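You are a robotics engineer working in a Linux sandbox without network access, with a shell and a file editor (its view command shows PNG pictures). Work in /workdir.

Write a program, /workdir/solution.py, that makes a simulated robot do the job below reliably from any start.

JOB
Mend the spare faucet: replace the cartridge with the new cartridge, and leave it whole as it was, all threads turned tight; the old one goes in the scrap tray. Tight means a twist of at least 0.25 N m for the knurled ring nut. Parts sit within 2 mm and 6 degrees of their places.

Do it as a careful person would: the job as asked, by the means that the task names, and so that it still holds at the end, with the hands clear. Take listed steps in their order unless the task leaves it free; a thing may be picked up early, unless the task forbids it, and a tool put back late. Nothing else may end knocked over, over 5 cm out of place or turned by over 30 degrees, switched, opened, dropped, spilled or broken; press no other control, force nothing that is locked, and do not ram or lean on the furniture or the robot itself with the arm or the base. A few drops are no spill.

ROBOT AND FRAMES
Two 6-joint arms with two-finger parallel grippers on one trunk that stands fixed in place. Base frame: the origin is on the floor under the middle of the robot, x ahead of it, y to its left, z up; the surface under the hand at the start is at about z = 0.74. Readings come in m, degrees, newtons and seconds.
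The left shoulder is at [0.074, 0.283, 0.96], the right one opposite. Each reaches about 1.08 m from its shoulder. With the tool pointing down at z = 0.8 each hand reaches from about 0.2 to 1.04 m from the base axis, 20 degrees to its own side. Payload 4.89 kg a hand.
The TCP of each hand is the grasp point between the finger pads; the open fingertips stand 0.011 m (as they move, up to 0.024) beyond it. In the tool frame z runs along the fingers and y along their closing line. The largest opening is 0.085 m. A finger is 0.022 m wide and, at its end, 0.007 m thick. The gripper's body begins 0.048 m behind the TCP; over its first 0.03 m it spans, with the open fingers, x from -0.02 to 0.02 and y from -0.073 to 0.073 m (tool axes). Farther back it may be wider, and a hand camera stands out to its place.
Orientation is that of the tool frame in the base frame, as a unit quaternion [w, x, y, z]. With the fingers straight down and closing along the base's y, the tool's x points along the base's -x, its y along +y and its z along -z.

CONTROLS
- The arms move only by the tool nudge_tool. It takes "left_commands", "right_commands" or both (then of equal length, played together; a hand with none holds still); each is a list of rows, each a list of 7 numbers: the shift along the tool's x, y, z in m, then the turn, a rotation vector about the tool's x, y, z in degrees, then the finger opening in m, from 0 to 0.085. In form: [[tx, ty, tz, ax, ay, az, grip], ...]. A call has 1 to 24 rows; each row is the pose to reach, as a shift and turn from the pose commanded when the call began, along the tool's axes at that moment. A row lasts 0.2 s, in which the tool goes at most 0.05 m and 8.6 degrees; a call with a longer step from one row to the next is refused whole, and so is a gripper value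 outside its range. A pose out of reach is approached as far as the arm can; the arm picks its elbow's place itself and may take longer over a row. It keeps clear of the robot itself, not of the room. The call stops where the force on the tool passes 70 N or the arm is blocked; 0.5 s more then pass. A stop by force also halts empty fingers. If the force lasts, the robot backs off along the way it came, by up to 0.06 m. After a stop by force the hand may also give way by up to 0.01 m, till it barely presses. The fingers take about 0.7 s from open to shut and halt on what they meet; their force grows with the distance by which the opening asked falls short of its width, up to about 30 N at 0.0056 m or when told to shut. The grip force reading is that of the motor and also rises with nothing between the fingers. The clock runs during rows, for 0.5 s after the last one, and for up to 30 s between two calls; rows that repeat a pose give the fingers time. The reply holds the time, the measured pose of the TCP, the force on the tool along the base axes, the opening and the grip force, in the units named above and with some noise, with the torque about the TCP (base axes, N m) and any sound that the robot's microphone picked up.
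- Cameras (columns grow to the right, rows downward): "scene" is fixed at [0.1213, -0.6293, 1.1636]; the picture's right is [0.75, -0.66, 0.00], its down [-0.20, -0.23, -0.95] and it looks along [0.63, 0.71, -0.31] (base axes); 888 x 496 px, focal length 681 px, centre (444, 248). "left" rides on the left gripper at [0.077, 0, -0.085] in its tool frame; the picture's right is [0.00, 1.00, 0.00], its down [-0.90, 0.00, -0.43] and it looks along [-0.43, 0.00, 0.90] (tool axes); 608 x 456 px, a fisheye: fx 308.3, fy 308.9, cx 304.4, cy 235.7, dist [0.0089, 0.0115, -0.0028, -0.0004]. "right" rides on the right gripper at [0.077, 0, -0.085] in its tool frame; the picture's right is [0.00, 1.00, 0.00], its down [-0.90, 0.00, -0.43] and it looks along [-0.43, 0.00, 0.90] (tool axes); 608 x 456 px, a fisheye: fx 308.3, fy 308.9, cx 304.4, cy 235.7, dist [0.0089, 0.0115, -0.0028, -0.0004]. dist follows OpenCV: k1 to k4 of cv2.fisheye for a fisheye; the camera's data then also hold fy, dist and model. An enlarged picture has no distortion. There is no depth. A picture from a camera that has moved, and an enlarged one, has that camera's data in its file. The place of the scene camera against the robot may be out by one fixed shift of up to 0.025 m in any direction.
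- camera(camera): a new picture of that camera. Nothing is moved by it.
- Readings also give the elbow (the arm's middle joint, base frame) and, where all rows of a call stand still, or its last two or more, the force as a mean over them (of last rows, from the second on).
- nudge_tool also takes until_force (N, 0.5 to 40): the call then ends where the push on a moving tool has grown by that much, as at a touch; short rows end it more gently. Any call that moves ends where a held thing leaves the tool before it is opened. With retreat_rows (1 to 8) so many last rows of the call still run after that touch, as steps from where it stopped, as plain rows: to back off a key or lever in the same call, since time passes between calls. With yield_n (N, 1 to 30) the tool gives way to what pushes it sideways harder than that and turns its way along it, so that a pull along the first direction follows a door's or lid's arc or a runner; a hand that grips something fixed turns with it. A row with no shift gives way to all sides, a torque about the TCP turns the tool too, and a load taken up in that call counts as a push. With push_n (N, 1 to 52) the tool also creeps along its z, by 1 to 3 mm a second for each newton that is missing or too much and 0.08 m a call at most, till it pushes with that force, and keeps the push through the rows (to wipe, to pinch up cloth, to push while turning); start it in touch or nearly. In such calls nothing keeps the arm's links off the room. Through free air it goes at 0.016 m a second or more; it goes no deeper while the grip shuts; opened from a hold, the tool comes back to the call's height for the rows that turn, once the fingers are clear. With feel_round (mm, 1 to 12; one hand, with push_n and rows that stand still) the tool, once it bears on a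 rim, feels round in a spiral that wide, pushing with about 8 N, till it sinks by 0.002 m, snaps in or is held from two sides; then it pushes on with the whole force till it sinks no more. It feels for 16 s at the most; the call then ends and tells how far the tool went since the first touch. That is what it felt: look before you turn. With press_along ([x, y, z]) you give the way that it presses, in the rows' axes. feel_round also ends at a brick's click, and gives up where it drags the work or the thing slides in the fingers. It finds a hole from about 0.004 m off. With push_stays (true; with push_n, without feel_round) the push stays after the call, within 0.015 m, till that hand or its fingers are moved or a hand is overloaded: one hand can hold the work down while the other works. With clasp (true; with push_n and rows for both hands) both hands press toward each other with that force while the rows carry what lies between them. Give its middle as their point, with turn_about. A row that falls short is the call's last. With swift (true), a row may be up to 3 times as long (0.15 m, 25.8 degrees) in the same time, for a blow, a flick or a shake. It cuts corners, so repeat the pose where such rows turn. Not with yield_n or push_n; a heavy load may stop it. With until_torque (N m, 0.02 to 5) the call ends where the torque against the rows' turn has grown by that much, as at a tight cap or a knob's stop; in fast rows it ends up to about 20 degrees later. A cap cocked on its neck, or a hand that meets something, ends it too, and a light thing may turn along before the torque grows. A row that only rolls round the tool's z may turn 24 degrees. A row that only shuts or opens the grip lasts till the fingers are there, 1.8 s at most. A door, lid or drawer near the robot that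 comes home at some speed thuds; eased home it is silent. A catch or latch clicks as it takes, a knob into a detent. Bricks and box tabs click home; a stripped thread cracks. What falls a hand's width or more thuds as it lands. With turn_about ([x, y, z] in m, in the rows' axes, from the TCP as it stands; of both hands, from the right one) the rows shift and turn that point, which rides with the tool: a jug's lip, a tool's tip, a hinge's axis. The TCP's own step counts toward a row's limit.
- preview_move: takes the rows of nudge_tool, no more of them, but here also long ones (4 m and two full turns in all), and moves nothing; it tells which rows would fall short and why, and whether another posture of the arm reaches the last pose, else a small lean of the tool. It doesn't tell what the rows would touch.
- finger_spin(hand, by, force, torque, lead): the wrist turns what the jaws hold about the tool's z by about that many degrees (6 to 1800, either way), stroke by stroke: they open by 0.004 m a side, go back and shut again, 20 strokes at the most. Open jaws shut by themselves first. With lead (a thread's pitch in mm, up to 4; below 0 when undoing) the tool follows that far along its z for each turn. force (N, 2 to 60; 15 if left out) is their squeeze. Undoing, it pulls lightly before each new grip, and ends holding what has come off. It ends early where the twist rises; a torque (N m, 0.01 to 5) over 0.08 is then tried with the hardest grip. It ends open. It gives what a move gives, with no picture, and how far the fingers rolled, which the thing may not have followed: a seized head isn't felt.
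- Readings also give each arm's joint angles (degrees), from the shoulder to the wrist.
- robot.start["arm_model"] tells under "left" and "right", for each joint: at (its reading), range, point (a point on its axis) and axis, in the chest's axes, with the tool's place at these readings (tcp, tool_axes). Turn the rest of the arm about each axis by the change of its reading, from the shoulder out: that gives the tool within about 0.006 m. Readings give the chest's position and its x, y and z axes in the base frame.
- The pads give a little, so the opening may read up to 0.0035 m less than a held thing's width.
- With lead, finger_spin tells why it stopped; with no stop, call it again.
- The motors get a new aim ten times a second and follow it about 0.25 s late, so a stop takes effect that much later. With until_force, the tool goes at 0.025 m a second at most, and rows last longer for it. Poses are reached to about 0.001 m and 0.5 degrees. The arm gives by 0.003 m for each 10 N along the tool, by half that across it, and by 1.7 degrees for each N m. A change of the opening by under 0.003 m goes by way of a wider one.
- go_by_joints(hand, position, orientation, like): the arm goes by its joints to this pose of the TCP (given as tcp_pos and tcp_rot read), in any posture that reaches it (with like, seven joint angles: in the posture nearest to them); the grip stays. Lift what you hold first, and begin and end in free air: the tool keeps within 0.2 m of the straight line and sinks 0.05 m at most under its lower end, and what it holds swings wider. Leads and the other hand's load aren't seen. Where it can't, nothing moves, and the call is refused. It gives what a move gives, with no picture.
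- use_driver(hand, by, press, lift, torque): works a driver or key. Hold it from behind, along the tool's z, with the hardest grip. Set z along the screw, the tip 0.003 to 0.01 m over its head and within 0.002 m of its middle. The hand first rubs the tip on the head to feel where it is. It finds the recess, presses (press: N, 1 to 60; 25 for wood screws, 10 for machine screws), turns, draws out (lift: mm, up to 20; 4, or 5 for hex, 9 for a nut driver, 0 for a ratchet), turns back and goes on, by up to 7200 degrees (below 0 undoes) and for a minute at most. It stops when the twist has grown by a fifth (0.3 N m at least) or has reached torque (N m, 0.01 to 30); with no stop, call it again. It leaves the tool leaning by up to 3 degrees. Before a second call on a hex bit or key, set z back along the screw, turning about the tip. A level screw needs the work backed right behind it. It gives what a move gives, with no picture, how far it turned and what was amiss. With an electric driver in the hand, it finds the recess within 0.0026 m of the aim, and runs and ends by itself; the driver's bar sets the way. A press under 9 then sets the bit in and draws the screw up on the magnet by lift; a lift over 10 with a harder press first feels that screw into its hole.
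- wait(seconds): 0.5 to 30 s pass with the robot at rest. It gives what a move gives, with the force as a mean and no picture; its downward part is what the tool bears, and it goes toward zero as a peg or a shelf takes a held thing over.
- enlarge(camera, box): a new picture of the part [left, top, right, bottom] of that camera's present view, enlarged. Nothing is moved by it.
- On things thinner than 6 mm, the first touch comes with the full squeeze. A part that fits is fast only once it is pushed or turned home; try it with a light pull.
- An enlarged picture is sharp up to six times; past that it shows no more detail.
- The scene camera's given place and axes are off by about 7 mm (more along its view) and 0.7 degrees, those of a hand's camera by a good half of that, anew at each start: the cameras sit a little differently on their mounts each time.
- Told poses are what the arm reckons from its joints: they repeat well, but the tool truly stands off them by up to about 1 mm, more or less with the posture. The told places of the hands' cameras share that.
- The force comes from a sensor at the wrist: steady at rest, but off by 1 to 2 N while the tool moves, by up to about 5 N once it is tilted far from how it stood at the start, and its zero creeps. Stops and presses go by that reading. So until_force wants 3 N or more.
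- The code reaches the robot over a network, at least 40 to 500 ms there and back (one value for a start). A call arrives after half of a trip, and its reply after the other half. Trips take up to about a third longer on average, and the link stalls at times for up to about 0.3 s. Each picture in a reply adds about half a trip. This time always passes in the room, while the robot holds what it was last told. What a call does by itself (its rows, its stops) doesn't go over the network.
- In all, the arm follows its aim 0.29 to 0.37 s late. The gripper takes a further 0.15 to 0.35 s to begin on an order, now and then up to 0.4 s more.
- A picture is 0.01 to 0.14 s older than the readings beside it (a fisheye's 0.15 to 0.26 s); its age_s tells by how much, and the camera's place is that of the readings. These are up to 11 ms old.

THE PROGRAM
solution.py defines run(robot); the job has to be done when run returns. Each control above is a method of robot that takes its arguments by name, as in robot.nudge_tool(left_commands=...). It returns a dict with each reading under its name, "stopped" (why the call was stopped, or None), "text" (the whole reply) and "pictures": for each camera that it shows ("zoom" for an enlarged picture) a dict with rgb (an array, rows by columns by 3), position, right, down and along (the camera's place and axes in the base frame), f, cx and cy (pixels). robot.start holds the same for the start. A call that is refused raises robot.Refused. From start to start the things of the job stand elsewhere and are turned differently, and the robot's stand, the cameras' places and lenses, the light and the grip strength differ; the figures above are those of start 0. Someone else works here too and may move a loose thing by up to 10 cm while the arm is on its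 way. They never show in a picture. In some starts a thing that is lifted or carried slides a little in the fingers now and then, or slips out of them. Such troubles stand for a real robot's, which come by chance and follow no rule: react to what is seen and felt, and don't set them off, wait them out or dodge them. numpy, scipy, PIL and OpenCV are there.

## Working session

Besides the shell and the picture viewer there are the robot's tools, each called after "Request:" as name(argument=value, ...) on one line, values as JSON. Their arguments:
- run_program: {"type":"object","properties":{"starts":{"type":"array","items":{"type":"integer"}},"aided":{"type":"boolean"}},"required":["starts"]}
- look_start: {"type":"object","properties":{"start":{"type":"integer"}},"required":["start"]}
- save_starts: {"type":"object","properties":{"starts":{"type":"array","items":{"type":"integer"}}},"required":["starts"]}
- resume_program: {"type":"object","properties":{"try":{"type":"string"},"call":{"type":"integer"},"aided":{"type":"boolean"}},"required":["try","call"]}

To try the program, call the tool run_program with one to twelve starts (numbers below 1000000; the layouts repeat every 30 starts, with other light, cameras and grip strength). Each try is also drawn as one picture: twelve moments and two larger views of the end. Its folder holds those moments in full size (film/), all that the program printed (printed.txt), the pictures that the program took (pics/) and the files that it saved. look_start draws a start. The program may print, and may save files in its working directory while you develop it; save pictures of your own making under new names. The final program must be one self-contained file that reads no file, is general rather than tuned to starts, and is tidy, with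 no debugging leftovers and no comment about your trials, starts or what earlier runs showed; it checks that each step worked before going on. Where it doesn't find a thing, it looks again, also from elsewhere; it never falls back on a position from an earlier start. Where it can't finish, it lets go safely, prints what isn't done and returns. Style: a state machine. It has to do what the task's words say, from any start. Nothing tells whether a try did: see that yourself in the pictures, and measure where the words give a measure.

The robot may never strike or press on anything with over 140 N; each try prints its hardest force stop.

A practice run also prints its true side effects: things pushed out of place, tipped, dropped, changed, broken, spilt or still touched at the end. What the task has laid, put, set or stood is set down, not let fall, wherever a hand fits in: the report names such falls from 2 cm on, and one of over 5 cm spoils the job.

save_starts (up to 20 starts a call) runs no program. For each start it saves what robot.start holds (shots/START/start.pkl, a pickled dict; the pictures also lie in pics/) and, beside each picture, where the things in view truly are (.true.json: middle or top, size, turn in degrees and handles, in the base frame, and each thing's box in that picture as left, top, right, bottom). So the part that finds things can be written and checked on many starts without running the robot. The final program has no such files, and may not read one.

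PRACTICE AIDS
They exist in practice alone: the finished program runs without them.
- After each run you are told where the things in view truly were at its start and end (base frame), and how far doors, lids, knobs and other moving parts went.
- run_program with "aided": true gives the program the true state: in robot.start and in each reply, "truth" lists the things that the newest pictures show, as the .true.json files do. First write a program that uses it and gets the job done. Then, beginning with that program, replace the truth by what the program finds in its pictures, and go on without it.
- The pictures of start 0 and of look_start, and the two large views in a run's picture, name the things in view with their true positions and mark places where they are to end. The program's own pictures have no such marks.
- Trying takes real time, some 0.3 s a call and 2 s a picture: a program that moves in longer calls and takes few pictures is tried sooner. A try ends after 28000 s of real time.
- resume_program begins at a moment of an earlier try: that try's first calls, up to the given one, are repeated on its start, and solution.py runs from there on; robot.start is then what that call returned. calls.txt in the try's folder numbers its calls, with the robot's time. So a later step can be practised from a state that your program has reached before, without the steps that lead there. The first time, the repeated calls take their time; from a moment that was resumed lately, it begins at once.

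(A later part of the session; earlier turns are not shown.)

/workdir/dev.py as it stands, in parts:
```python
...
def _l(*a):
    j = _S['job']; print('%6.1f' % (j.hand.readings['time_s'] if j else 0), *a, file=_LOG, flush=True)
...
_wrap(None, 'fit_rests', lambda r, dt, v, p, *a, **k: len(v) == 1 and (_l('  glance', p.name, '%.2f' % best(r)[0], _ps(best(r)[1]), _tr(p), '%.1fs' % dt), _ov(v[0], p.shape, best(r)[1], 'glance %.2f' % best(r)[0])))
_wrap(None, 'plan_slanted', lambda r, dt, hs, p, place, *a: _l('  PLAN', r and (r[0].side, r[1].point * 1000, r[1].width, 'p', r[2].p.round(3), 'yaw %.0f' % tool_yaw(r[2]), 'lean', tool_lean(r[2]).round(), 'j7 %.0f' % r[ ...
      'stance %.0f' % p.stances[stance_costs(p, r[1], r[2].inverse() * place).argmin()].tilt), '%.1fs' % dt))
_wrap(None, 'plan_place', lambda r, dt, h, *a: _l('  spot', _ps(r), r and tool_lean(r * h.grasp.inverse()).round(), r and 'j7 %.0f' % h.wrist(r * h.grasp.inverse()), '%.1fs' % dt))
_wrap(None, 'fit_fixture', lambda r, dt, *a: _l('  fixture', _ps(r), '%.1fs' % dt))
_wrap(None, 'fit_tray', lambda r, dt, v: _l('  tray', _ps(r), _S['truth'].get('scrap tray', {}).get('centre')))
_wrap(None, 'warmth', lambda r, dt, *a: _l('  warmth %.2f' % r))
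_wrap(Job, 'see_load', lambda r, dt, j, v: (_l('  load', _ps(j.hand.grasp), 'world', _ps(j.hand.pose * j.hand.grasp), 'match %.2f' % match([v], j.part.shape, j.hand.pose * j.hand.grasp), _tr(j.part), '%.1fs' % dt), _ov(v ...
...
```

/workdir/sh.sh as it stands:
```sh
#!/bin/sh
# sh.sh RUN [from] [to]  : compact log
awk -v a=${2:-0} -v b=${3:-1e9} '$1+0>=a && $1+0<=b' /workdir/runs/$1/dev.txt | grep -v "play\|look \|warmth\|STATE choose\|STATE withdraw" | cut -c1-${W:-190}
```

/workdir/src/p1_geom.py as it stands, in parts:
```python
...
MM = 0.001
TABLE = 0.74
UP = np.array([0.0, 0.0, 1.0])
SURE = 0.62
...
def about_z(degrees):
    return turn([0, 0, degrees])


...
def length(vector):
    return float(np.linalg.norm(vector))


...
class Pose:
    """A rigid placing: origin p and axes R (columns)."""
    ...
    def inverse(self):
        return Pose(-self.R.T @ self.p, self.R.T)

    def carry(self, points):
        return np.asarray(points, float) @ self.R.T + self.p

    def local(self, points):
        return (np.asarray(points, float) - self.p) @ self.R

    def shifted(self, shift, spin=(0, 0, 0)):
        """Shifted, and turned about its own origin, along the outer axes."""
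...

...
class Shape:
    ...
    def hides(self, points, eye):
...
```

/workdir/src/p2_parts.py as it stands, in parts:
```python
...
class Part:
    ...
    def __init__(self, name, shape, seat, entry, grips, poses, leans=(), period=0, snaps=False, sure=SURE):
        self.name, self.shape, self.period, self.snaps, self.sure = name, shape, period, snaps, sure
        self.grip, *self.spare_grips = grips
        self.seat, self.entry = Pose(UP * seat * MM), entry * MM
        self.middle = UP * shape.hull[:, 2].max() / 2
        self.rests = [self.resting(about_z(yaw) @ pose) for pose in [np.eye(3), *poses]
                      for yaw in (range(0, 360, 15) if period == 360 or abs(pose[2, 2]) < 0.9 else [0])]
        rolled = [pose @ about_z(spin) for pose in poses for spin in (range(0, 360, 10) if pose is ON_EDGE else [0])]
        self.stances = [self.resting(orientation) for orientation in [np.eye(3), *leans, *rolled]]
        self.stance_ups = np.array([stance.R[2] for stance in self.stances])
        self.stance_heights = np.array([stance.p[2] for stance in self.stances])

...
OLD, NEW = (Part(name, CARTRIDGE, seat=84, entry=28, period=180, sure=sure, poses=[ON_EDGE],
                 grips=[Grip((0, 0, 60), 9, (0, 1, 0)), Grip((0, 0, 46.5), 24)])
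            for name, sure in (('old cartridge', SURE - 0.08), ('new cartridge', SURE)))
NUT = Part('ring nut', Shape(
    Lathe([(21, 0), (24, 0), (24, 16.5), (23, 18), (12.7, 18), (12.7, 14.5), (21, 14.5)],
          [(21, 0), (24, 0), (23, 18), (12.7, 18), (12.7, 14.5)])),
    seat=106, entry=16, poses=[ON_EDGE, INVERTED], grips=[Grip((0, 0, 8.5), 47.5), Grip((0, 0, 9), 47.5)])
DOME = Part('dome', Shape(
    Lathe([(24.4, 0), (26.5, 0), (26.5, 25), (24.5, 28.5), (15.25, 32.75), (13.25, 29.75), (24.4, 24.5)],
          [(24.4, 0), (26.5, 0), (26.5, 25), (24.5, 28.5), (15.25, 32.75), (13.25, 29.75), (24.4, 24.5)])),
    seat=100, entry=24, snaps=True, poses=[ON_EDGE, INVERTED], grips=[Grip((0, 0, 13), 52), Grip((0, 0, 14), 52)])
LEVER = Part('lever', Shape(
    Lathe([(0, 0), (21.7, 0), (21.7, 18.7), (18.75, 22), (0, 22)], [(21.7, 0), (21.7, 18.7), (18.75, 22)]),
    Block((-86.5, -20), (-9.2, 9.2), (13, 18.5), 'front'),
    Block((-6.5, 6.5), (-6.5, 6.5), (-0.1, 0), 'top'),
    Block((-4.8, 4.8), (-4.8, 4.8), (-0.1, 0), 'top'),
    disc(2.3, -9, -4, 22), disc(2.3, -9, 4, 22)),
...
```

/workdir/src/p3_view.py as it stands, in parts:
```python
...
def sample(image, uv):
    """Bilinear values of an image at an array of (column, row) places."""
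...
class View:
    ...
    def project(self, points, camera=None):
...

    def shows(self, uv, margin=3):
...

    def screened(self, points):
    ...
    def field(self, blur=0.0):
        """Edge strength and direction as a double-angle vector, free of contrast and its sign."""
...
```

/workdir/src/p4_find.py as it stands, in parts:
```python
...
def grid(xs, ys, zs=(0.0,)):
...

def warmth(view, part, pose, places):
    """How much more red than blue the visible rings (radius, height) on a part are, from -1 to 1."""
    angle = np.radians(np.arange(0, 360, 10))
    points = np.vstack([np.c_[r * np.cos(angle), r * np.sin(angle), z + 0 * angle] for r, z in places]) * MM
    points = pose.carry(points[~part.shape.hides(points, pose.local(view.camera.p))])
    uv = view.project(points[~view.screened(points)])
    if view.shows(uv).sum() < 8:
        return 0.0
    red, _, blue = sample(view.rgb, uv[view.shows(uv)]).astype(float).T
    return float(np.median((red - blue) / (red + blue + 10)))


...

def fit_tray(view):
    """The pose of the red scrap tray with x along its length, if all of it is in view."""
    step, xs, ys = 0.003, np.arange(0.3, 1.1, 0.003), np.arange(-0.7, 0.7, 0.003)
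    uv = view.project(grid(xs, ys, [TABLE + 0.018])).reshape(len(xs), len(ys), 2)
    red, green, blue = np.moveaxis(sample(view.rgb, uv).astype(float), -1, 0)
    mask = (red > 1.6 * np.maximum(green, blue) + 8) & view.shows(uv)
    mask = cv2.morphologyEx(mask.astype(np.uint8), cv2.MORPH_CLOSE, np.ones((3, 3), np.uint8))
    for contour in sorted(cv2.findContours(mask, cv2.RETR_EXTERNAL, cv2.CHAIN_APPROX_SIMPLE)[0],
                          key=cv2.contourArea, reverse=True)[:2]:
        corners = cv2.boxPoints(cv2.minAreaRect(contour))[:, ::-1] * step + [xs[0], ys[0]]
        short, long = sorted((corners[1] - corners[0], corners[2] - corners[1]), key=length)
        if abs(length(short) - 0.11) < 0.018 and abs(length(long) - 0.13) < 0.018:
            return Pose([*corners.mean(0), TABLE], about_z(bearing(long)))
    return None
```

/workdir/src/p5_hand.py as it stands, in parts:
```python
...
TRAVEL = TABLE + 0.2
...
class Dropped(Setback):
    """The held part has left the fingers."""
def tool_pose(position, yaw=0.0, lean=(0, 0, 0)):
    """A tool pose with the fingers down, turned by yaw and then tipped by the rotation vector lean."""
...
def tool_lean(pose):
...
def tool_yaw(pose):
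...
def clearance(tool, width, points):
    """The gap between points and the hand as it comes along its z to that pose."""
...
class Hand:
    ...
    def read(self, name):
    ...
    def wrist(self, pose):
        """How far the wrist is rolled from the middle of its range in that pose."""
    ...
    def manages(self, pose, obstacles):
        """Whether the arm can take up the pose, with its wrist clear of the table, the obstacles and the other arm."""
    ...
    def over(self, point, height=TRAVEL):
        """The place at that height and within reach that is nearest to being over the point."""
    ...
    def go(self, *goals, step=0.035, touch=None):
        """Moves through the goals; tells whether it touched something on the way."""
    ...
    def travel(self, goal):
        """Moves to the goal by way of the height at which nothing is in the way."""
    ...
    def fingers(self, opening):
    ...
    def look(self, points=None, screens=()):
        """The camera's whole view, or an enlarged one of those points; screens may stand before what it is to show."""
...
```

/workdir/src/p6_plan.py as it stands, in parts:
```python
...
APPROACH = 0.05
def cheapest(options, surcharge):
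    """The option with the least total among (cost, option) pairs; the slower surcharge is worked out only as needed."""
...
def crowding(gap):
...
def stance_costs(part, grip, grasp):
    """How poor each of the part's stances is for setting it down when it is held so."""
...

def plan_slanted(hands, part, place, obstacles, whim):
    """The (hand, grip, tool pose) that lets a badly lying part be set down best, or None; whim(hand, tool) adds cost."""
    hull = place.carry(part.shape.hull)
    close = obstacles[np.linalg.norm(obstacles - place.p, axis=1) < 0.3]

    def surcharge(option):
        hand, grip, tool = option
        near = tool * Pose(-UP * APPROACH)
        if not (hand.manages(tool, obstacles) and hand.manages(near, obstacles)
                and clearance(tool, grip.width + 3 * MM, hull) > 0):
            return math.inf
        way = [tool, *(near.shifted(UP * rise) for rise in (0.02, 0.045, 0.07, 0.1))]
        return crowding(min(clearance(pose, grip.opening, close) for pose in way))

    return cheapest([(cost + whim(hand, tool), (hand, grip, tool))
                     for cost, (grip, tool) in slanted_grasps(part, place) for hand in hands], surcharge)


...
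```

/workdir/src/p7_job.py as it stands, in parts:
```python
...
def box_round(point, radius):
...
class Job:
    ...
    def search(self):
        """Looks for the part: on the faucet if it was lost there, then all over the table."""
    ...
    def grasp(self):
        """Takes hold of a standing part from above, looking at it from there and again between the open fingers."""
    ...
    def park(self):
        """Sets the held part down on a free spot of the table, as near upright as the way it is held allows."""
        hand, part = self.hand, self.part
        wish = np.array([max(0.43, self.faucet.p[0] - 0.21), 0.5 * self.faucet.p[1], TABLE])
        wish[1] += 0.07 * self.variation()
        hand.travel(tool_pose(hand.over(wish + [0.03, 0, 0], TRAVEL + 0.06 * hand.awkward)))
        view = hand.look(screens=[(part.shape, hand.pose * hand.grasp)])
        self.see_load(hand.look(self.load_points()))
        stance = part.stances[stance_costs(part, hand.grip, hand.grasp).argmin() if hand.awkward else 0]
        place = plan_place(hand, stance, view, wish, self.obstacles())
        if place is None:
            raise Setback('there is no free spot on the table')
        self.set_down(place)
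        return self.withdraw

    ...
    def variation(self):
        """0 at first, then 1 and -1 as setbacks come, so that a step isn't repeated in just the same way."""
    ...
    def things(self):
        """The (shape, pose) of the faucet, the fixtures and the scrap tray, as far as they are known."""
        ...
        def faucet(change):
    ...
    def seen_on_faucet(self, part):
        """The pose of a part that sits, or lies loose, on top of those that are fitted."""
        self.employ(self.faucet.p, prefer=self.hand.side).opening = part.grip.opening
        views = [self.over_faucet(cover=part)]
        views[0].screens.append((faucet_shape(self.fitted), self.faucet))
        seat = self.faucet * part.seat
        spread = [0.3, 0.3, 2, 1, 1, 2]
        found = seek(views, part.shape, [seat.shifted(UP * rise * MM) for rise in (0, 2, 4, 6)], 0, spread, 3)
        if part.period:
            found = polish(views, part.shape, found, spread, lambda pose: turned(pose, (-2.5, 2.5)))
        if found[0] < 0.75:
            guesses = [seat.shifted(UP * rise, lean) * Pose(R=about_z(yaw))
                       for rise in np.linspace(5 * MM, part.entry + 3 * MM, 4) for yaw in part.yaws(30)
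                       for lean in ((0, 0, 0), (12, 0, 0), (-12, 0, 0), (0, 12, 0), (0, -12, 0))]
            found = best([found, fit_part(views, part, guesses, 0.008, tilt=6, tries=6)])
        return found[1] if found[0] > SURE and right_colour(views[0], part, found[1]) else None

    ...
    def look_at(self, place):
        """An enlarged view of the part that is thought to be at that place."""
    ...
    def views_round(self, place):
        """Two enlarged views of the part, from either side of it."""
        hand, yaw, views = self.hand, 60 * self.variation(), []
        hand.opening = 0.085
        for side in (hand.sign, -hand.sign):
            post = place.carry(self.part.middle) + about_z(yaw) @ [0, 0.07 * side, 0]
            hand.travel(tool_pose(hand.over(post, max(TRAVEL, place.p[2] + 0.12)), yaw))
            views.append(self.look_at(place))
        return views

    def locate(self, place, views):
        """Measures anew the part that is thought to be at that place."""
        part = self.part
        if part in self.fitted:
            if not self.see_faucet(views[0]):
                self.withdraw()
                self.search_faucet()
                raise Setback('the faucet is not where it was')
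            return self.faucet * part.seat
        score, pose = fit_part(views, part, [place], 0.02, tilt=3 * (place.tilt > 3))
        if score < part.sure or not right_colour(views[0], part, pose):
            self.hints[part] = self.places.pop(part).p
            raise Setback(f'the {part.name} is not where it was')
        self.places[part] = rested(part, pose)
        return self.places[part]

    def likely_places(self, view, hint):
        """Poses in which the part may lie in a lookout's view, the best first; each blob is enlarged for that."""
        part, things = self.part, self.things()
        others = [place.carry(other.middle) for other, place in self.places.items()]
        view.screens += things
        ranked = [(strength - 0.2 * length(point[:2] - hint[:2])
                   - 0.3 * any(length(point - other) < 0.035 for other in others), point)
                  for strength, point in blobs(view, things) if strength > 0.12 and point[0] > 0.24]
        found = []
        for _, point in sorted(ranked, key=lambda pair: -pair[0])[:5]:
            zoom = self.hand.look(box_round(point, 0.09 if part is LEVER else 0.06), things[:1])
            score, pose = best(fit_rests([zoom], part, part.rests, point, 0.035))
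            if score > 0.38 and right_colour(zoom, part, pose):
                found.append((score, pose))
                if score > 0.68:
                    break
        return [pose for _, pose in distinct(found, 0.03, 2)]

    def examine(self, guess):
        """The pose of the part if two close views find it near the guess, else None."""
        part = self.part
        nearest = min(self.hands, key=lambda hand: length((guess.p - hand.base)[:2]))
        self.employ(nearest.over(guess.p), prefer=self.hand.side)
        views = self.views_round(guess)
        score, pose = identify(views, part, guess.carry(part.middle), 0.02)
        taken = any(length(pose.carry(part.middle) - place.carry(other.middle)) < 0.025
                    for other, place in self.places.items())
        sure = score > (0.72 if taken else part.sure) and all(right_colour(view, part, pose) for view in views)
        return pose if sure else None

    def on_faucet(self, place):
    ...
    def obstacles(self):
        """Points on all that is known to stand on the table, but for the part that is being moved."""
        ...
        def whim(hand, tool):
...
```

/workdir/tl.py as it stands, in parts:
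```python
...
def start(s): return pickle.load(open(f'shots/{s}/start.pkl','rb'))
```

```bash
cd /workdir; python3 - <<'E'
def sub(f,a,b,n=1):
    s=open(f).read(); assert a in s,(f,a); open(f,'w').write(s.replace(a,b) if n==0 else s.replace(a,b,n))
f='src/p4_find.py'; s=open(f).read()
a=s.index('def warmth'); b=s.index('def fit_tray')
open(f,'w').write(s[:a]+'''def warmth(views, part, pose, rings):
    """How much more red than blue the rings (radius, height) on a part are, from -1 to 1; None if they are hidden."""
    angle = np.radians(np.arange(0, 360, 10))
    points = np.vstack([np.c_[r * np.cos(angle), r * np.sin(angle), z + 0 * angle] for r, z in rings]) * MM
    tints = []
    for view in views:
        facing = pose.carry(points[~part.shape.hides(points, pose.local(view.camera.p))])
        uv = view.project(facing[~view.screened(facing)])
        red, _, blue = sample(view.rgb, uv[view.shows(uv)]).astype(float).T
        tints += list((red - blue) / (red + blue + 10))
    return float(np.median(tints)) if len(tints) >= 8 else None


def right_colour(views, part, pose):
    """The new cartridge is blue, the old one brown and the nut golden."""
    if part in (DOME, LEVER):
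        return True
    rings = [(17, 14.4), (17, 18.1), (24.1, 8)] if part is NUT else [(17.6, height) for height in (6, 10, 14, 18)]
    tint = warmth(views, part, pose, rings)
    return tint is None or (tint < 0.12) == (part is NEW)


'''+s[b:])
sub('src/p2_parts.py',"        self.rests = [","        self.radius = np.linalg.norm(shape.hull - self.middle, axis=1).max()\n        self.rests = [")
f='src/p7_job.py'
sub(f,"return found[1] if found[0] > SURE and right_colour(views[0], part, found[1]) else None","return found[1] if found[0] > SURE else None")
sub(f,"if score < part.sure or not right_colour(views[0], part, pose):","if score < part.sure or not (self.on_faucet(pose) or right_colour(views, part, pose)):")
sub(f,"box_round(point, 0.09 if part is LEVER else 0.06)","box_round(point, part.radius + 0.025)")
sub(f,"right_colour(zoom, part, pose)","right_colour([zoom], part, pose)")
sub(f,"all(right_colour(view, part, pose) for view in views)","right_colour(views, part, pose)")
sub(f,'''        hand, yaw, views = self.hand, 60 * self.variation(), []
        hand.opening = 0.085
        for side in (hand.sign, -hand.sign):
            post = place.carry(self.part.middle) + about_z(yaw) @ [0, 0.07 * side, 0]
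            hand.travel(tool_pose(hand.over(post, max(TRAVEL, place.p[2] + 0.12)), yaw))
            views.append(self.look_at(place))
''','''        hand, middle, yaw, views = self.hand, place.carry(self.part.middle), 60 * self.variation(), []
        hand.opening = 0.085
        for side in (hand.sign, -hand.sign):
            post = middle + about_z(yaw) @ [0, 0.07 * side, 0]
            hand.travel(tool_pose(hand.over(post, max(TRAVEL, middle[2] + 0.11)), yaw))
            views.append(hand.look(box_round(middle, self.part.radius + 0.015), self.things()[:1]))
''')
sub(f,"plan_place(hand, stance, view, wish, self.obstacles())","plan_place(self.hands, hand, stance, view, wish, self.obstacles())")
f='src/p6_plan.py'; s=open(f).read()
a=s.index('def plan_slanted')
open(f,'w').write(s[:a]+'''def fits_round(part, place, grip, tool):
    """Whether the hand touches the part only with its pads."""
    return clearance(tool, grip.width + 3 * MM, place.carry(part.shape.hull)) > 0


def access(hand, grip, tool, obstacles):
    """The cost of bringing the open hand down and along its fingers to that pose."""
    near = tool * Pose(-UP * APPROACH)
    if not (hand.manages(tool, obstacles) and hand.manages(near, obstacles)):
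        return math.inf
    close = obstacles[np.linalg.norm(obstacles - tool.p, axis=1) < 0.3]
    way = [tool, *(near.shifted(UP * rise) for rise in (0.02, 0.045, 0.07, 0.1))]
    return crowding(min(clearance(pose, grip.opening, close) for pose in way))


def plan_slanted(hands, part, place, obstacles, whim):
    """The (hand, grip, tool pose) that lets a badly lying part be set down best, or None; whim(hand, tool) adds cost."""
    options = [(cost + whim(hand, tool), (hand, grip, tool))
               for cost, (grip, tool) in slanted_grasps(part, place) for hand in hands]
    return cheapest(options, lambda plan: access(*plan, obstacles) if fits_round(part, place, *plan[1:]) else math.inf)


def sequels(part, stance):
    """A few unlike (grip, tool pose) among the best for turning the part further up from that stance."""
    found, limit = [], math.inf
    for cost, (grip, tool) in sorted(slanted_grasps(part, stance), key=lambda pair: pair[0]):
        if cost < limit and all(np.trace(tool.R.T @ other.R) < 1.5 for _, other in found):
            if fits_round(part, stance, grip, tool):
                found.append((grip, tool))
                limit = min(limit, cost + 20)
    return found


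def plan_place(hands, hand, stance, view, wish, obstacles):
    """A pose in that stance for the hand's load: on bare table near the wished place, with room to take it again."""
    part, to_tool, lying = hand.load, hand.grasp.inverse(), stance.tilt > 80
    view.field()
    relief = cv2.dilate(view.relief, np.ones((3, 3)))
    hull = stance.carry(part.shape.hull)[::3] * [1, 1, 0]
    patch = grid(*[np.arange(-0.15, 0.15, 0.004)] * 2)
    patch = patch[cKDTree(hull).query(patch)[0] < 0.035] + UP * TABLE
    around, room = cKDTree(obstacles * [1, 1, 0]), 0.04 if stance.tilt < 5 else 0.06
    following = sequels(part, stance) if lying else []

    def surcharge(spot):
        tool, uv = spot * stance * to_tool, view.project(spot.carry(patch))
        if not (view.shows(uv).all() and hand.manages(tool, obstacles)):
            return math.inf
        if lying and not any(access(other, grip, spot * pose, obstacles) == 0
                             for grip, pose in following for other in hands):
            return math.inf
        return (1500 * max(0, np.percentile(sample(relief, uv), 98) - 0.05)
                + 5e3 * max(0, room - around.query(spot.carry(hull))[0].min())
                + crowding(clearance(tool, hand.grip.opening, obstacles) - 0.008)
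                + 1000 * max(0, view.screened(spot.carry(patch[::8])).mean() - 0.1))

    options = []
    for yaw in range(-180, 180, 10):
        tool = Pose(wish * [1, 1, 0], about_z(yaw)) * stance * to_tool
        cost = 0.4 * abs(hand.wrist(tool)) + 100 * abs(tool.R[0, 2]) + abs(yaw) * (part is LEVER and stance.tilt < 5)
        options += [(cost + 300 * length((spot - wish)[:2]), Pose(spot, about_z(yaw)))
                    for spot in grid(np.arange(0.36, 0.66, 0.02), np.arange(-0.28, 0.29, 0.02))]
    spot = cheapest(options, surcharge)
    return spot and spot * stance
''')
s=open('dev.py').read()
s=s.replace("_l('  warmth %.2f' % r)","_l('  warmth', r and round(r, 2))").replace("lambda r, dt, h, *a: _l('  spot'","lambda r, dt, hs, h, *a: _l('  spot'")
s=s.replace("""_l('  PLAN', r and (r[0].side, r[1].point * 1000, r[1].width, 'p', r[2].p.round(3), 'yaw %.0f' % tool_yaw(r[2]), 'lean', tool_lean(r[2]).round(), 'j7 %.0f' % r[0].wrist(r[2]), 'pad', (r[2].local(place.carry(r[1].point)) * 1000).round(),
      'stance %.0f' % p.stances[stance_costs(p, r[1], r[2].inverse() * place).argmin()].tilt), '%.1fs' % dt))""","""_l('  PLAN', *([None] if not r else (r[0].side, r[1].point * 1000, r[1].width, 'p', r[2].p.round(3), 'yaw %.0f' % tool_yaw(r[2]), 'lean', tool_lean(r[2]).round(), 'j7 %.0f' % r[0].wrist(r[2]), 'pad', (r[2].local(place.carry(r[1].point)) * 1000).round(),
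      'stance %.0f' % p.stances[stance_costs(p, r[1], r[2].inverse() * place).argmin()].tilt)), '%.1fs' % dt))""")
open('dev.py','w').write(s)
E
cat > x_slip.py <<'E'


def prepare(job, robot):
    import types
    seed = int(abs(robot.start['left_tcp_pos'][0] * 1e4 + robot.start['pictures']['scene']['rgb'][::50, ::50].sum())) + SALT
    rng = np.random.default_rng(seed)
    todo = {p for p in (LEVER, DOME, NUT, OLD, NEW) if rng.random() < CHANCE.get(p.name, 0)}
    print('drops', sorted(p.name for p in todo))

    def hook(name):
        plain = getattr(job, name)
        def state():
            hand, part = job.hand, job.part
            if part not in todo or hand.awkward:
                return plain()
            todo.remove(part)
            if rng.random() < FORCED:
                y = rng.uniform(-0.05, 0.2) * hand.sign
                if part is LEVER and rng.random() < 0.4:
                    hand.travel(tool_pose([0.44, y, 0.9], 0, [-75 * hand.sign, 0, 0]))
                    hand.go(hand.pose.shifted(-UP * 0.075), touch=6, step=0.005)
                elif rng.random() < 0.5 or part in (OLD, NEW):
                    hand.travel(tool_pose([0.44, y, 0.9], -90 * hand.sign, [-72 * hand.sign, 0, 0]))
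                    hand.go(hand.pose.shifted(-UP * 0.115), touch=6, step=0.005)
                else:
                    hand.travel(tool_pose([0.5, y, 1.0], 0))
                    hand.go(tool_pose([0.53, y, 1.02], 0, [0, 40, 0]))
                    hand.go(tool_pose([0.53, y, 1.02], 0, [0, 112, 0]))
            else:
                goal = np.array([max(0.43, job.faucet.p[0] - 0.21), 0.5 * job.faucet.p[1] + rng.uniform(-0.1, 0.1), TRAVEL])
                if part in (OLD, NEW):
                    goal = np.append(job.faucet.p[:2] + [0, -0.2 if part is OLD else 0.0], TRAVEL)
                hand.travel(tool_pose(hand.pose.p + (goal - hand.pose.p) * rng.uniform(0.0, 1.0), tool_yaw(hand.pose)))
            hand.load = None
            hand.fingers(0.085)
            if length(tool_lean(hand.pose)) > 10:
                hand.go(hand.pose.shifted(UP * max(0, 1.02 - hand.pose.p[2])))
                hand.go(tool_pose(hand.pose.p, tool_yaw(hand.pose)))
            raise Dropped('injected drop of the ' + part.name)
        state.__name__ = name
        setattr(job, name, state)
    for name in ('park', 'scrap', 'fit'):
        hook(name)
E
cat > cfg.py <<'E'
SALT = 0; FORCED = 0.6
CHANCE = {'lever': .7, 'dome': .6, 'ring nut': .6, 'old cartridge': .5, 'new cartridge': .5}
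E
./build.sh dev.py x_slip.py cfg.py
```

```text
1835 solution.py
```

Request:
run_program(starts=[34,39,44,45], aided=true)

```text
start 34: the program ran to its end; ended at 1567 s after 796 calls; force stops 3, the hardest at 70 N; side effects: none; picture: runs/025_start34/film.png
truly, at the start (base frame, m): spare faucet middle [0.65, -0.022, 0.796], turned -71.0 degrees; new cartridge middle [0.725, 0.145, 0.775], turned 158.0 degrees; faucet dome middle [0.69, -0.009, 0.857], turned -71.0 degrees; faucet lever middle [0.659, -0.019, 0.889], turned -71.0 degrees; scrap tray top [0.818, -0.329, 0.744], turned -106.0 degrees
truly, at the end (base frame, m): spare faucet middle [0.65, -0.022, 0.796], turned -71.0 degrees; faucet dome middle [0.691, -0.009, 0.857], turned -152.0 degrees; faucet lever middle [0.659, -0.019, 0.889], turned -72.0 degrees; cartridge middle [0.817, -0.329, 0.779], turned -90.0 degrees; scrap tray top [0.818, -0.329, 0.744], turned -106.0 degrees; parts tray middle [0.736, 0.376, 0.746], turned -86.0 degrees
drops ['dome', 'lever', 'new cartridge', 'old cartridge', 'ring nut']
park: injected drop of the lever
park: injected drop of the dome
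park: the left arm was stopped: stopped in row 1 (left hand): the force on the tool passed its limit at 70 N (the readings are from after the stop); the commanded pose is now the measured one
scrap: injected drop of the old cartridge
grasp: the old cartridge is not where it was
grasp: the old cartridge is not where it was
lift: the old cartridge slipped out of the fingers
lift: the new cartridge slipped out of the fingers
fit: injected drop of the new cartridge
turn_up: the ring nut is not where it was
The faucet is mended.
t 1566.5 cpu 284

start 39: the program ran to its end; ended at 835 s after 391 calls; force stops 1, the hardest at 70 N; side effects: none; picture: runs/025_start39/film.png
truly, at the start (base frame, m): spare faucet middle [0.775, -0.021, 0.796], turned -51.0 degrees; new cartridge middle [0.652, 0.355, 0.779], turned 129.0 degrees; faucet dome middle [0.808, 0.006, 0.857], turned -51.0 degrees; faucet lever middle [0.782, -0.015, 0.889], turned -51.0 degrees; scrap tray top [0.937, -0.331, 0.744], turned -60.0 degrees; parts tray middle [0.765, 0.329, 0.746], turned -103.0 degrees; scrap tray middle [0.937, -0.331, 0.75], turned -60.0 degrees
truly, at the end (base frame, m): spare faucet middle [0.775, -0.021, 0.796], turned -51.0 degrees; new cartridge middle [0.808, 0.006, 0.859], turned -52.0 degrees; knurled ring nut middle [0.808, 0.006, 0.855], turned 121.0 degrees; faucet dome middle [0.808, 0.006, 0.857], turned -80.0 degrees; faucet lever middle [0.782, -0.015, 0.889], turned -51.0 degrees; cartridge middle [0.936, -0.332, 0.779], turned -90.0 degrees; scrap tray top [0.937, -0.331, 0.744], turned -60.0 degrees; parts tray middle [0.765, 0.329, 0.746], turned -103.0 degrees
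drops ['new cartridge']
fit: injected drop of the new cartridge
The faucet is mended.
t 834.7 cpu 114

start 44: the program ran to its end; ended at 1024 s after 521 calls; force stops 1, the hardest at 70 N; side effects: none; picture: runs/025_start44/film.png
truly, at the start (base frame, m): spare faucet middle [0.679, 0.096, 0.796], turned -109.0 degrees; new cartridge middle [0.576, 0.336, 0.779], turned -43.0 degrees; faucet dome middle [0.72, 0.082, 0.857], turned -109.0 degrees; faucet lever middle [0.689, 0.093, 0.889], turned -109.0 degrees; scrap tray top [0.724, -0.327, 0.744], turned -72.0 degrees
truly, at the end (base frame, m): spare faucet middle [0.68, 0.096, 0.796], turned -109.0 degrees; new cartridge middle [0.72, 0.082, 0.859], turned 71.0 degrees; knurled ring nut middle [0.421, 0.1, 0.764], turned -180.0 degrees; faucet dome middle [0.52, 0.04, 0.757], turned -119.0 degrees; faucet lever middle [0.419, -0.019, 0.751], turned -121.0 degrees; cartridge middle [0.722, -0.327, 0.779], turned -90.0 degrees; scrap tray top [0.724, -0.327, 0.744], turned -72.0 degrees; parts tray middle [0.736, 0.417, 0.746], turned -100.0 degrees; scrap tray middle [0.724, -0.327, 0.75], turned -72.0 degrees; dish soap bar middle [0.655, -0.7, 0.748], turned -87.0 degrees
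drops ['lever', 'new cartridge', 'ring nut']
park: injected drop of the lever
park: injected drop of the ring nut
fit: injected drop of the new cartridge
turn_up: the ring nut is not where it was
search: the right arm fell short of its goal
search: the right arm fell short of its goal
search: the right arm fell short of its goal
search: the right arm fell short of its goal
search: the right arm fell short of its goal
search: the right arm fell short of its goal
search: the left arm fell short of its goal
search: the right arm fell short of its goal
search: the right arm fell short of its goal
search: the right arm fell short of its goal
search: the right arm fell short of its goal
search: the right arm fell short of its goal
search: the right arm fell short of its goal
Stopping: too many setbacks with the ring nut.
Not done: the ring nut is not fitted anew; the dome is not fitted anew; the lever is not fitted anew.
t 1024.1 cpu 184

start 45: the program ran to its end; ended at 635 s after 313 calls; force stops 0; side effects: none; picture: runs/025_start45/film.png
truly, at the start (base frame, m): spare faucet middle [0.633, 0.171, 0.796], turned -103.0 degrees; new cartridge middle [0.612, 0.361, 0.779], turned -105.0 degrees; faucet dome middle [0.674, 0.162, 0.857], turned -103.0 degrees; faucet lever middle [0.642, 0.169, 0.889], turned -103.0 degrees; scrap tray top [0.679, -0.033, 0.744], turned 5.0 degrees; parts tray middle [0.753, 0.454, 0.746], turned -88.0 degrees
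truly, at the end (base frame, m): spare faucet middle [0.632, 0.171, 0.796], turned -102.0 degrees; new cartridge middle [0.674, 0.162, 0.859], turned -102.0 degrees; knurled ring nut middle [0.674, 0.162, 0.855], turned 106.0 degrees; faucet dome middle [0.674, 0.162, 0.857], turned -154.0 degrees; faucet lever middle [0.642, 0.168, 0.889], turned -101.0 degrees; cartridge middle [0.677, -0.035, 0.779], turned -90.0 degrees; scrap tray top [0.679, -0.033, 0.744], turned 5.0 degrees; parts tray middle [0.753, 0.454, 0.746], turned -88.0 degrees; dish soap bar middle [0.655, -0.65, 0.748], turned -87.0 degrees
drops ['dome']
park: injected drop of the dome
The faucet is mended.
t 634.9 cpu 66
```

```bash
cd /workdir; for r in 34 39 44; do echo == $r; python3 - <<E
import re
L=open('runs/025_start$r/dev.txt').read().splitlines()
for i,l in enumerate(L):
    m=re.search(r'F\[(.*?)\]',l)
    if 'was stopped' in l: print('\n'.join(x[:170] for x in L[i-4:i+1]))
E
grep -n "70 N\|limit" runs/025_start$r/calls.txt | head -4 | cut -c1-200; done; head -3 runs/025_start39/calls.txt | cut -c1-200; echo; ./sh.sh 025_start44 | grep -v "tray\|faucet 0" | grep -A60 -m1 "STATE turn_up ring" | cut -c1-175 | head -45
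```

```text
== 34
 189.8     play 4   l p[689.1 -10.3 940.3] yaw 137.4 lean 0 w 47.6 F[-1.1 -0.3 -1.5] Tz -0.01
 195.3     play 24   l p[544.9  75.4 999.5] yaw 5.8 lean 42 w 47.6 F[ 1.3 -2.5  0.2] Tz -0.13
 200.0     play 20   l p[439.2 136.7 899.6] yaw -89.8 lean 73 w 47.6 F[ 2.9 -3.5  0.3] Tz -0.34
 205.1     play 23 {'until_force': 6} STOP l p[440.2 138.6 797.1] yaw -89.0 lean 71 w 47.6 F[ 13.7 -14.    6.1] Tz -1.11
 205.8 TROUBLE Setback('the left arm was stopped: stopped in row 1 (left hand): the force on the tool passed its limit at 70 N (the readings are from after the stop); the
== 39
== 44
1 2.3 s nudge_tool
2 4.6 s nudge_tool
3 5.8 s wait

 555.3 STATE turn_up ring nut
 555.3   PLAN left [0. 0. 9.] 0.0475 p [0.649 0.015 0.776] yaw 89 lean [45. -1.  0.] j7 134 pad [ 4.  0. 20.] stance 90 0.5s
 562.8   part ring nut 0.75 (649.2 27.0 767.4 y-0.0 t179.3) mid[649.1  27.1 758.4] T[[0.649, 0.026, 0.761] y23.0 t180 z0.752] 0.4s
 562.8   PLAN left [0. 0. 9.] 0.0475 p [0.646 0.016 0.775] yaw 75 lean [ 43. -12.   0.] j7 119 pad [ 4. -0. 20.] stance 90 0.4s
 583.2 STATE lift ring nut
 588.4 STATE park ring nut
 595.6   load (-4.9 1.3 12.3 y-100.6 t45.7) world (545.1 -26.7 987.5 y-79.5 t134.3) match 0.92 T[[0.538, -0.028, 0.982] y-42.0 t135 z0.953] 0.3s
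 595.6   spot (420.0 91.0 764.0 y180.0 t90.0) [44. -4.  0.] j7 -35 5.8s
 620.2 STATE search ring nut
 628.6   glance ring nut 0.96 (419.3 92.5 763.8 y-63.2 t90.0) T[[0.421, 0.1, 0.764] y-90.0 t90 z0.731] 0.8s
 631.0   glance ring nut 0.95 (419.0 93.1 767.4 y-94.8 t90.2) T[[0.421, 0.1, 0.764] y-90.0 t90 z0.731] 0.8s
 633.4   glance ring nut 0.48 (234.9 -128.9 776.0 y147.4 t90.1) T[[0.421, 0.1, 0.764] y-90.0 t90 z0.731] 0.8s
 635.8   glance ring nut 0.87 (681.6 386.1 765.1 y122.5 t89.8) T[[0.421, 0.1, 0.764] y-90.0 t90 z0.731] 0.8s
 638.2   glance ring nut 0.44 (262.5 50.5 763.9 y-59.9 t92.8) T[[0.421, 0.1, 0.764] y-90.0 t90 z0.731] 0.9s
 645.2   glance ring nut 0.78 (420.1 91.6 764.1 y88.9 t89.5) T[[0.421, 0.1, 0.764] y-90.0 t90 z0.731] 0.8s
 653.3   part ring nut 0.90 (420.9 91.7 760.4 y86.5 t89.4) mid[420.9 100.7 760.5] T[[0.421, 0.1, 0.764] y-90.0 t90 z0.731] 0.2s
 653.3   IDENT ring nut 0.90 (420.9 91.7 764.0 y-0.0 t90.0) mid[420.9 100.7 764. ] T[[0.421, 0.1, 0.764] y-90.0 t90 z0.731] 1.5s
 653.3 STATE grasp ring nut
 653.3 STATE turn_up ring nut
 653.3   PLAN left [0. 0. 9.] 0.0475 p [0.421 0.118 0.775] yaw 90 lean [-45.   0.   0.] j7 90 pad [ 4. -0. 20.] stance 0 0.2s
 662.4   part ring nut 0.86 (421.1 92.0 761.7 y78.8 t89.8) mid[421.1 101.  761.8] T[[0.421, 0.1, 0.764] y-90.0 t90 z0.731] 0.5s
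 662.4 TROUBLE Setback('the ring nut is not where it was') T[[0.421, 0.1, 0.764] y-90.0 t90 z0.731]
 662.4 STATE search ring nut
 669.1   glance ring nut 0.96 (419.5 92.4 762.9 y76.5 t90.0) T[[0.421, 0.1, 0.764] y-90.0 t90 z0.731] 0.8s
 671.5   glance ring nut 0.96 (419.4 92.4 763.1 y-15.5 t90.0) T[[0.421, 0.1, 0.764] y-90.0 t90 z0.731] 0.8s
 673.9   glance ring nut 0.47 (234.8 -128.4 769.6 y-29.8 t89.0) T[[0.421, 0.1, 0.764] y-90.0 t90 z0.731] 0.8s
 676.3   glance ring nut 0.81 (258.6 268.3 776.4 y90.1 t97.6) T[[0.421, 0.1, 0.764] y-90.0 t90 z0.731] 0.8s
 687.5 TROUBLE Setback('the right arm fell short of its goal') T[[0.421, 0.1, 0.764] y-90.0 t90 z0.731]
 687.5 STATE search ring nut
 698.2   glance ring nut 0.96 (419.7 92.5 762.9 y96.0 t90.0) T[[0.421, 0.1, 0.764] y-90.0 t90 z0.731] 0.8s
 700.6   glance ring nut 0.96 (419.7 92.6 763.8 y11.7 t90.0) T[[0.421, 0.1, 0.764] y-90.0 t90 z0.731] 0.8s
 703.0   glance ring nut 0.46 (235.5 -125.3 775.9 y150.6 t90.3) T[[0.421, 0.1, 0.764] y-90.0 t90 z0.731] 0.7s
 705.3   glance ring nut 0.42 (243.3 276.6 764.1 y89.7 t88.3) T[[0.421, 0.1, 0.764] y-90.0 t90 z0.731] 0.8s
 707.7   glance ring nut 0.85 (687.8 387.0 764.0 y121.7 t89.9) T[[0.421, 0.1, 0.764] y-90.0 t90 z0.731] 0.9s
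 716.6   part ring nut 0.08 (700.4 383.1 764.2 y45.3 t111.6) mid[692.2 381.6 760.9] T[[0.421, 0.1, 0.764] y-90.0 t90 z0.731] 0.1s
 716.6   IDENT ring nut 0.11 (700.3 383.1 768.2 y45.3 t111.7) mid[692.1 381.4 764.8] T[[0.421, 0.1, 0.764] y-90.0 t90 z0.731] 6.6s
 730.5 TROUBLE Setback('the right arm fell short of its goal') T[[0.421, 0.1, 0.764] y-90.0 t90 z0.731]
 730.5 STATE search ring nut
 741.1   glance ring nut 0.96 (419.5 92.5 763.1 y76.8 t90.0) T[[0.421, 0.1, 0.764] y-90.0 t90 z0.731] 0.7s
 743.4   glance ring nut 0.95 (419.6 92.5 763.5 y-77.5 t90.1) T[[0.421, 0.1, 0.764] y-90.0 t90 z0.731] 0.8s
 745.8   glance ring nut 0.85 (245.8 270.4 764.1 y90.2 t97.3) T[[0.421, 0.1, 0.764] y-90.0 t90 z0.731] 0.8s
 756.8 TROUBLE Setback('the right arm fell short of its goal') T[[0.421, 0.1, 0.764] y-90.0 t90 z0.731]
 756.8 STATE search ring nut
 767.4   glance ring nut 0.96 (419.5 92.3 762.5 y104.0 t90.0) T[[0.421, 0.1, 0.764] y-90.0 t90 z0.731] 0.8s
 769.8   glance ring nut 0.96 (419.5 92.6 763.6 y-23.6 t90.0) T[[0.421, 0.1, 0.764] y-90.0 t90 z0.731] 0.7s
```

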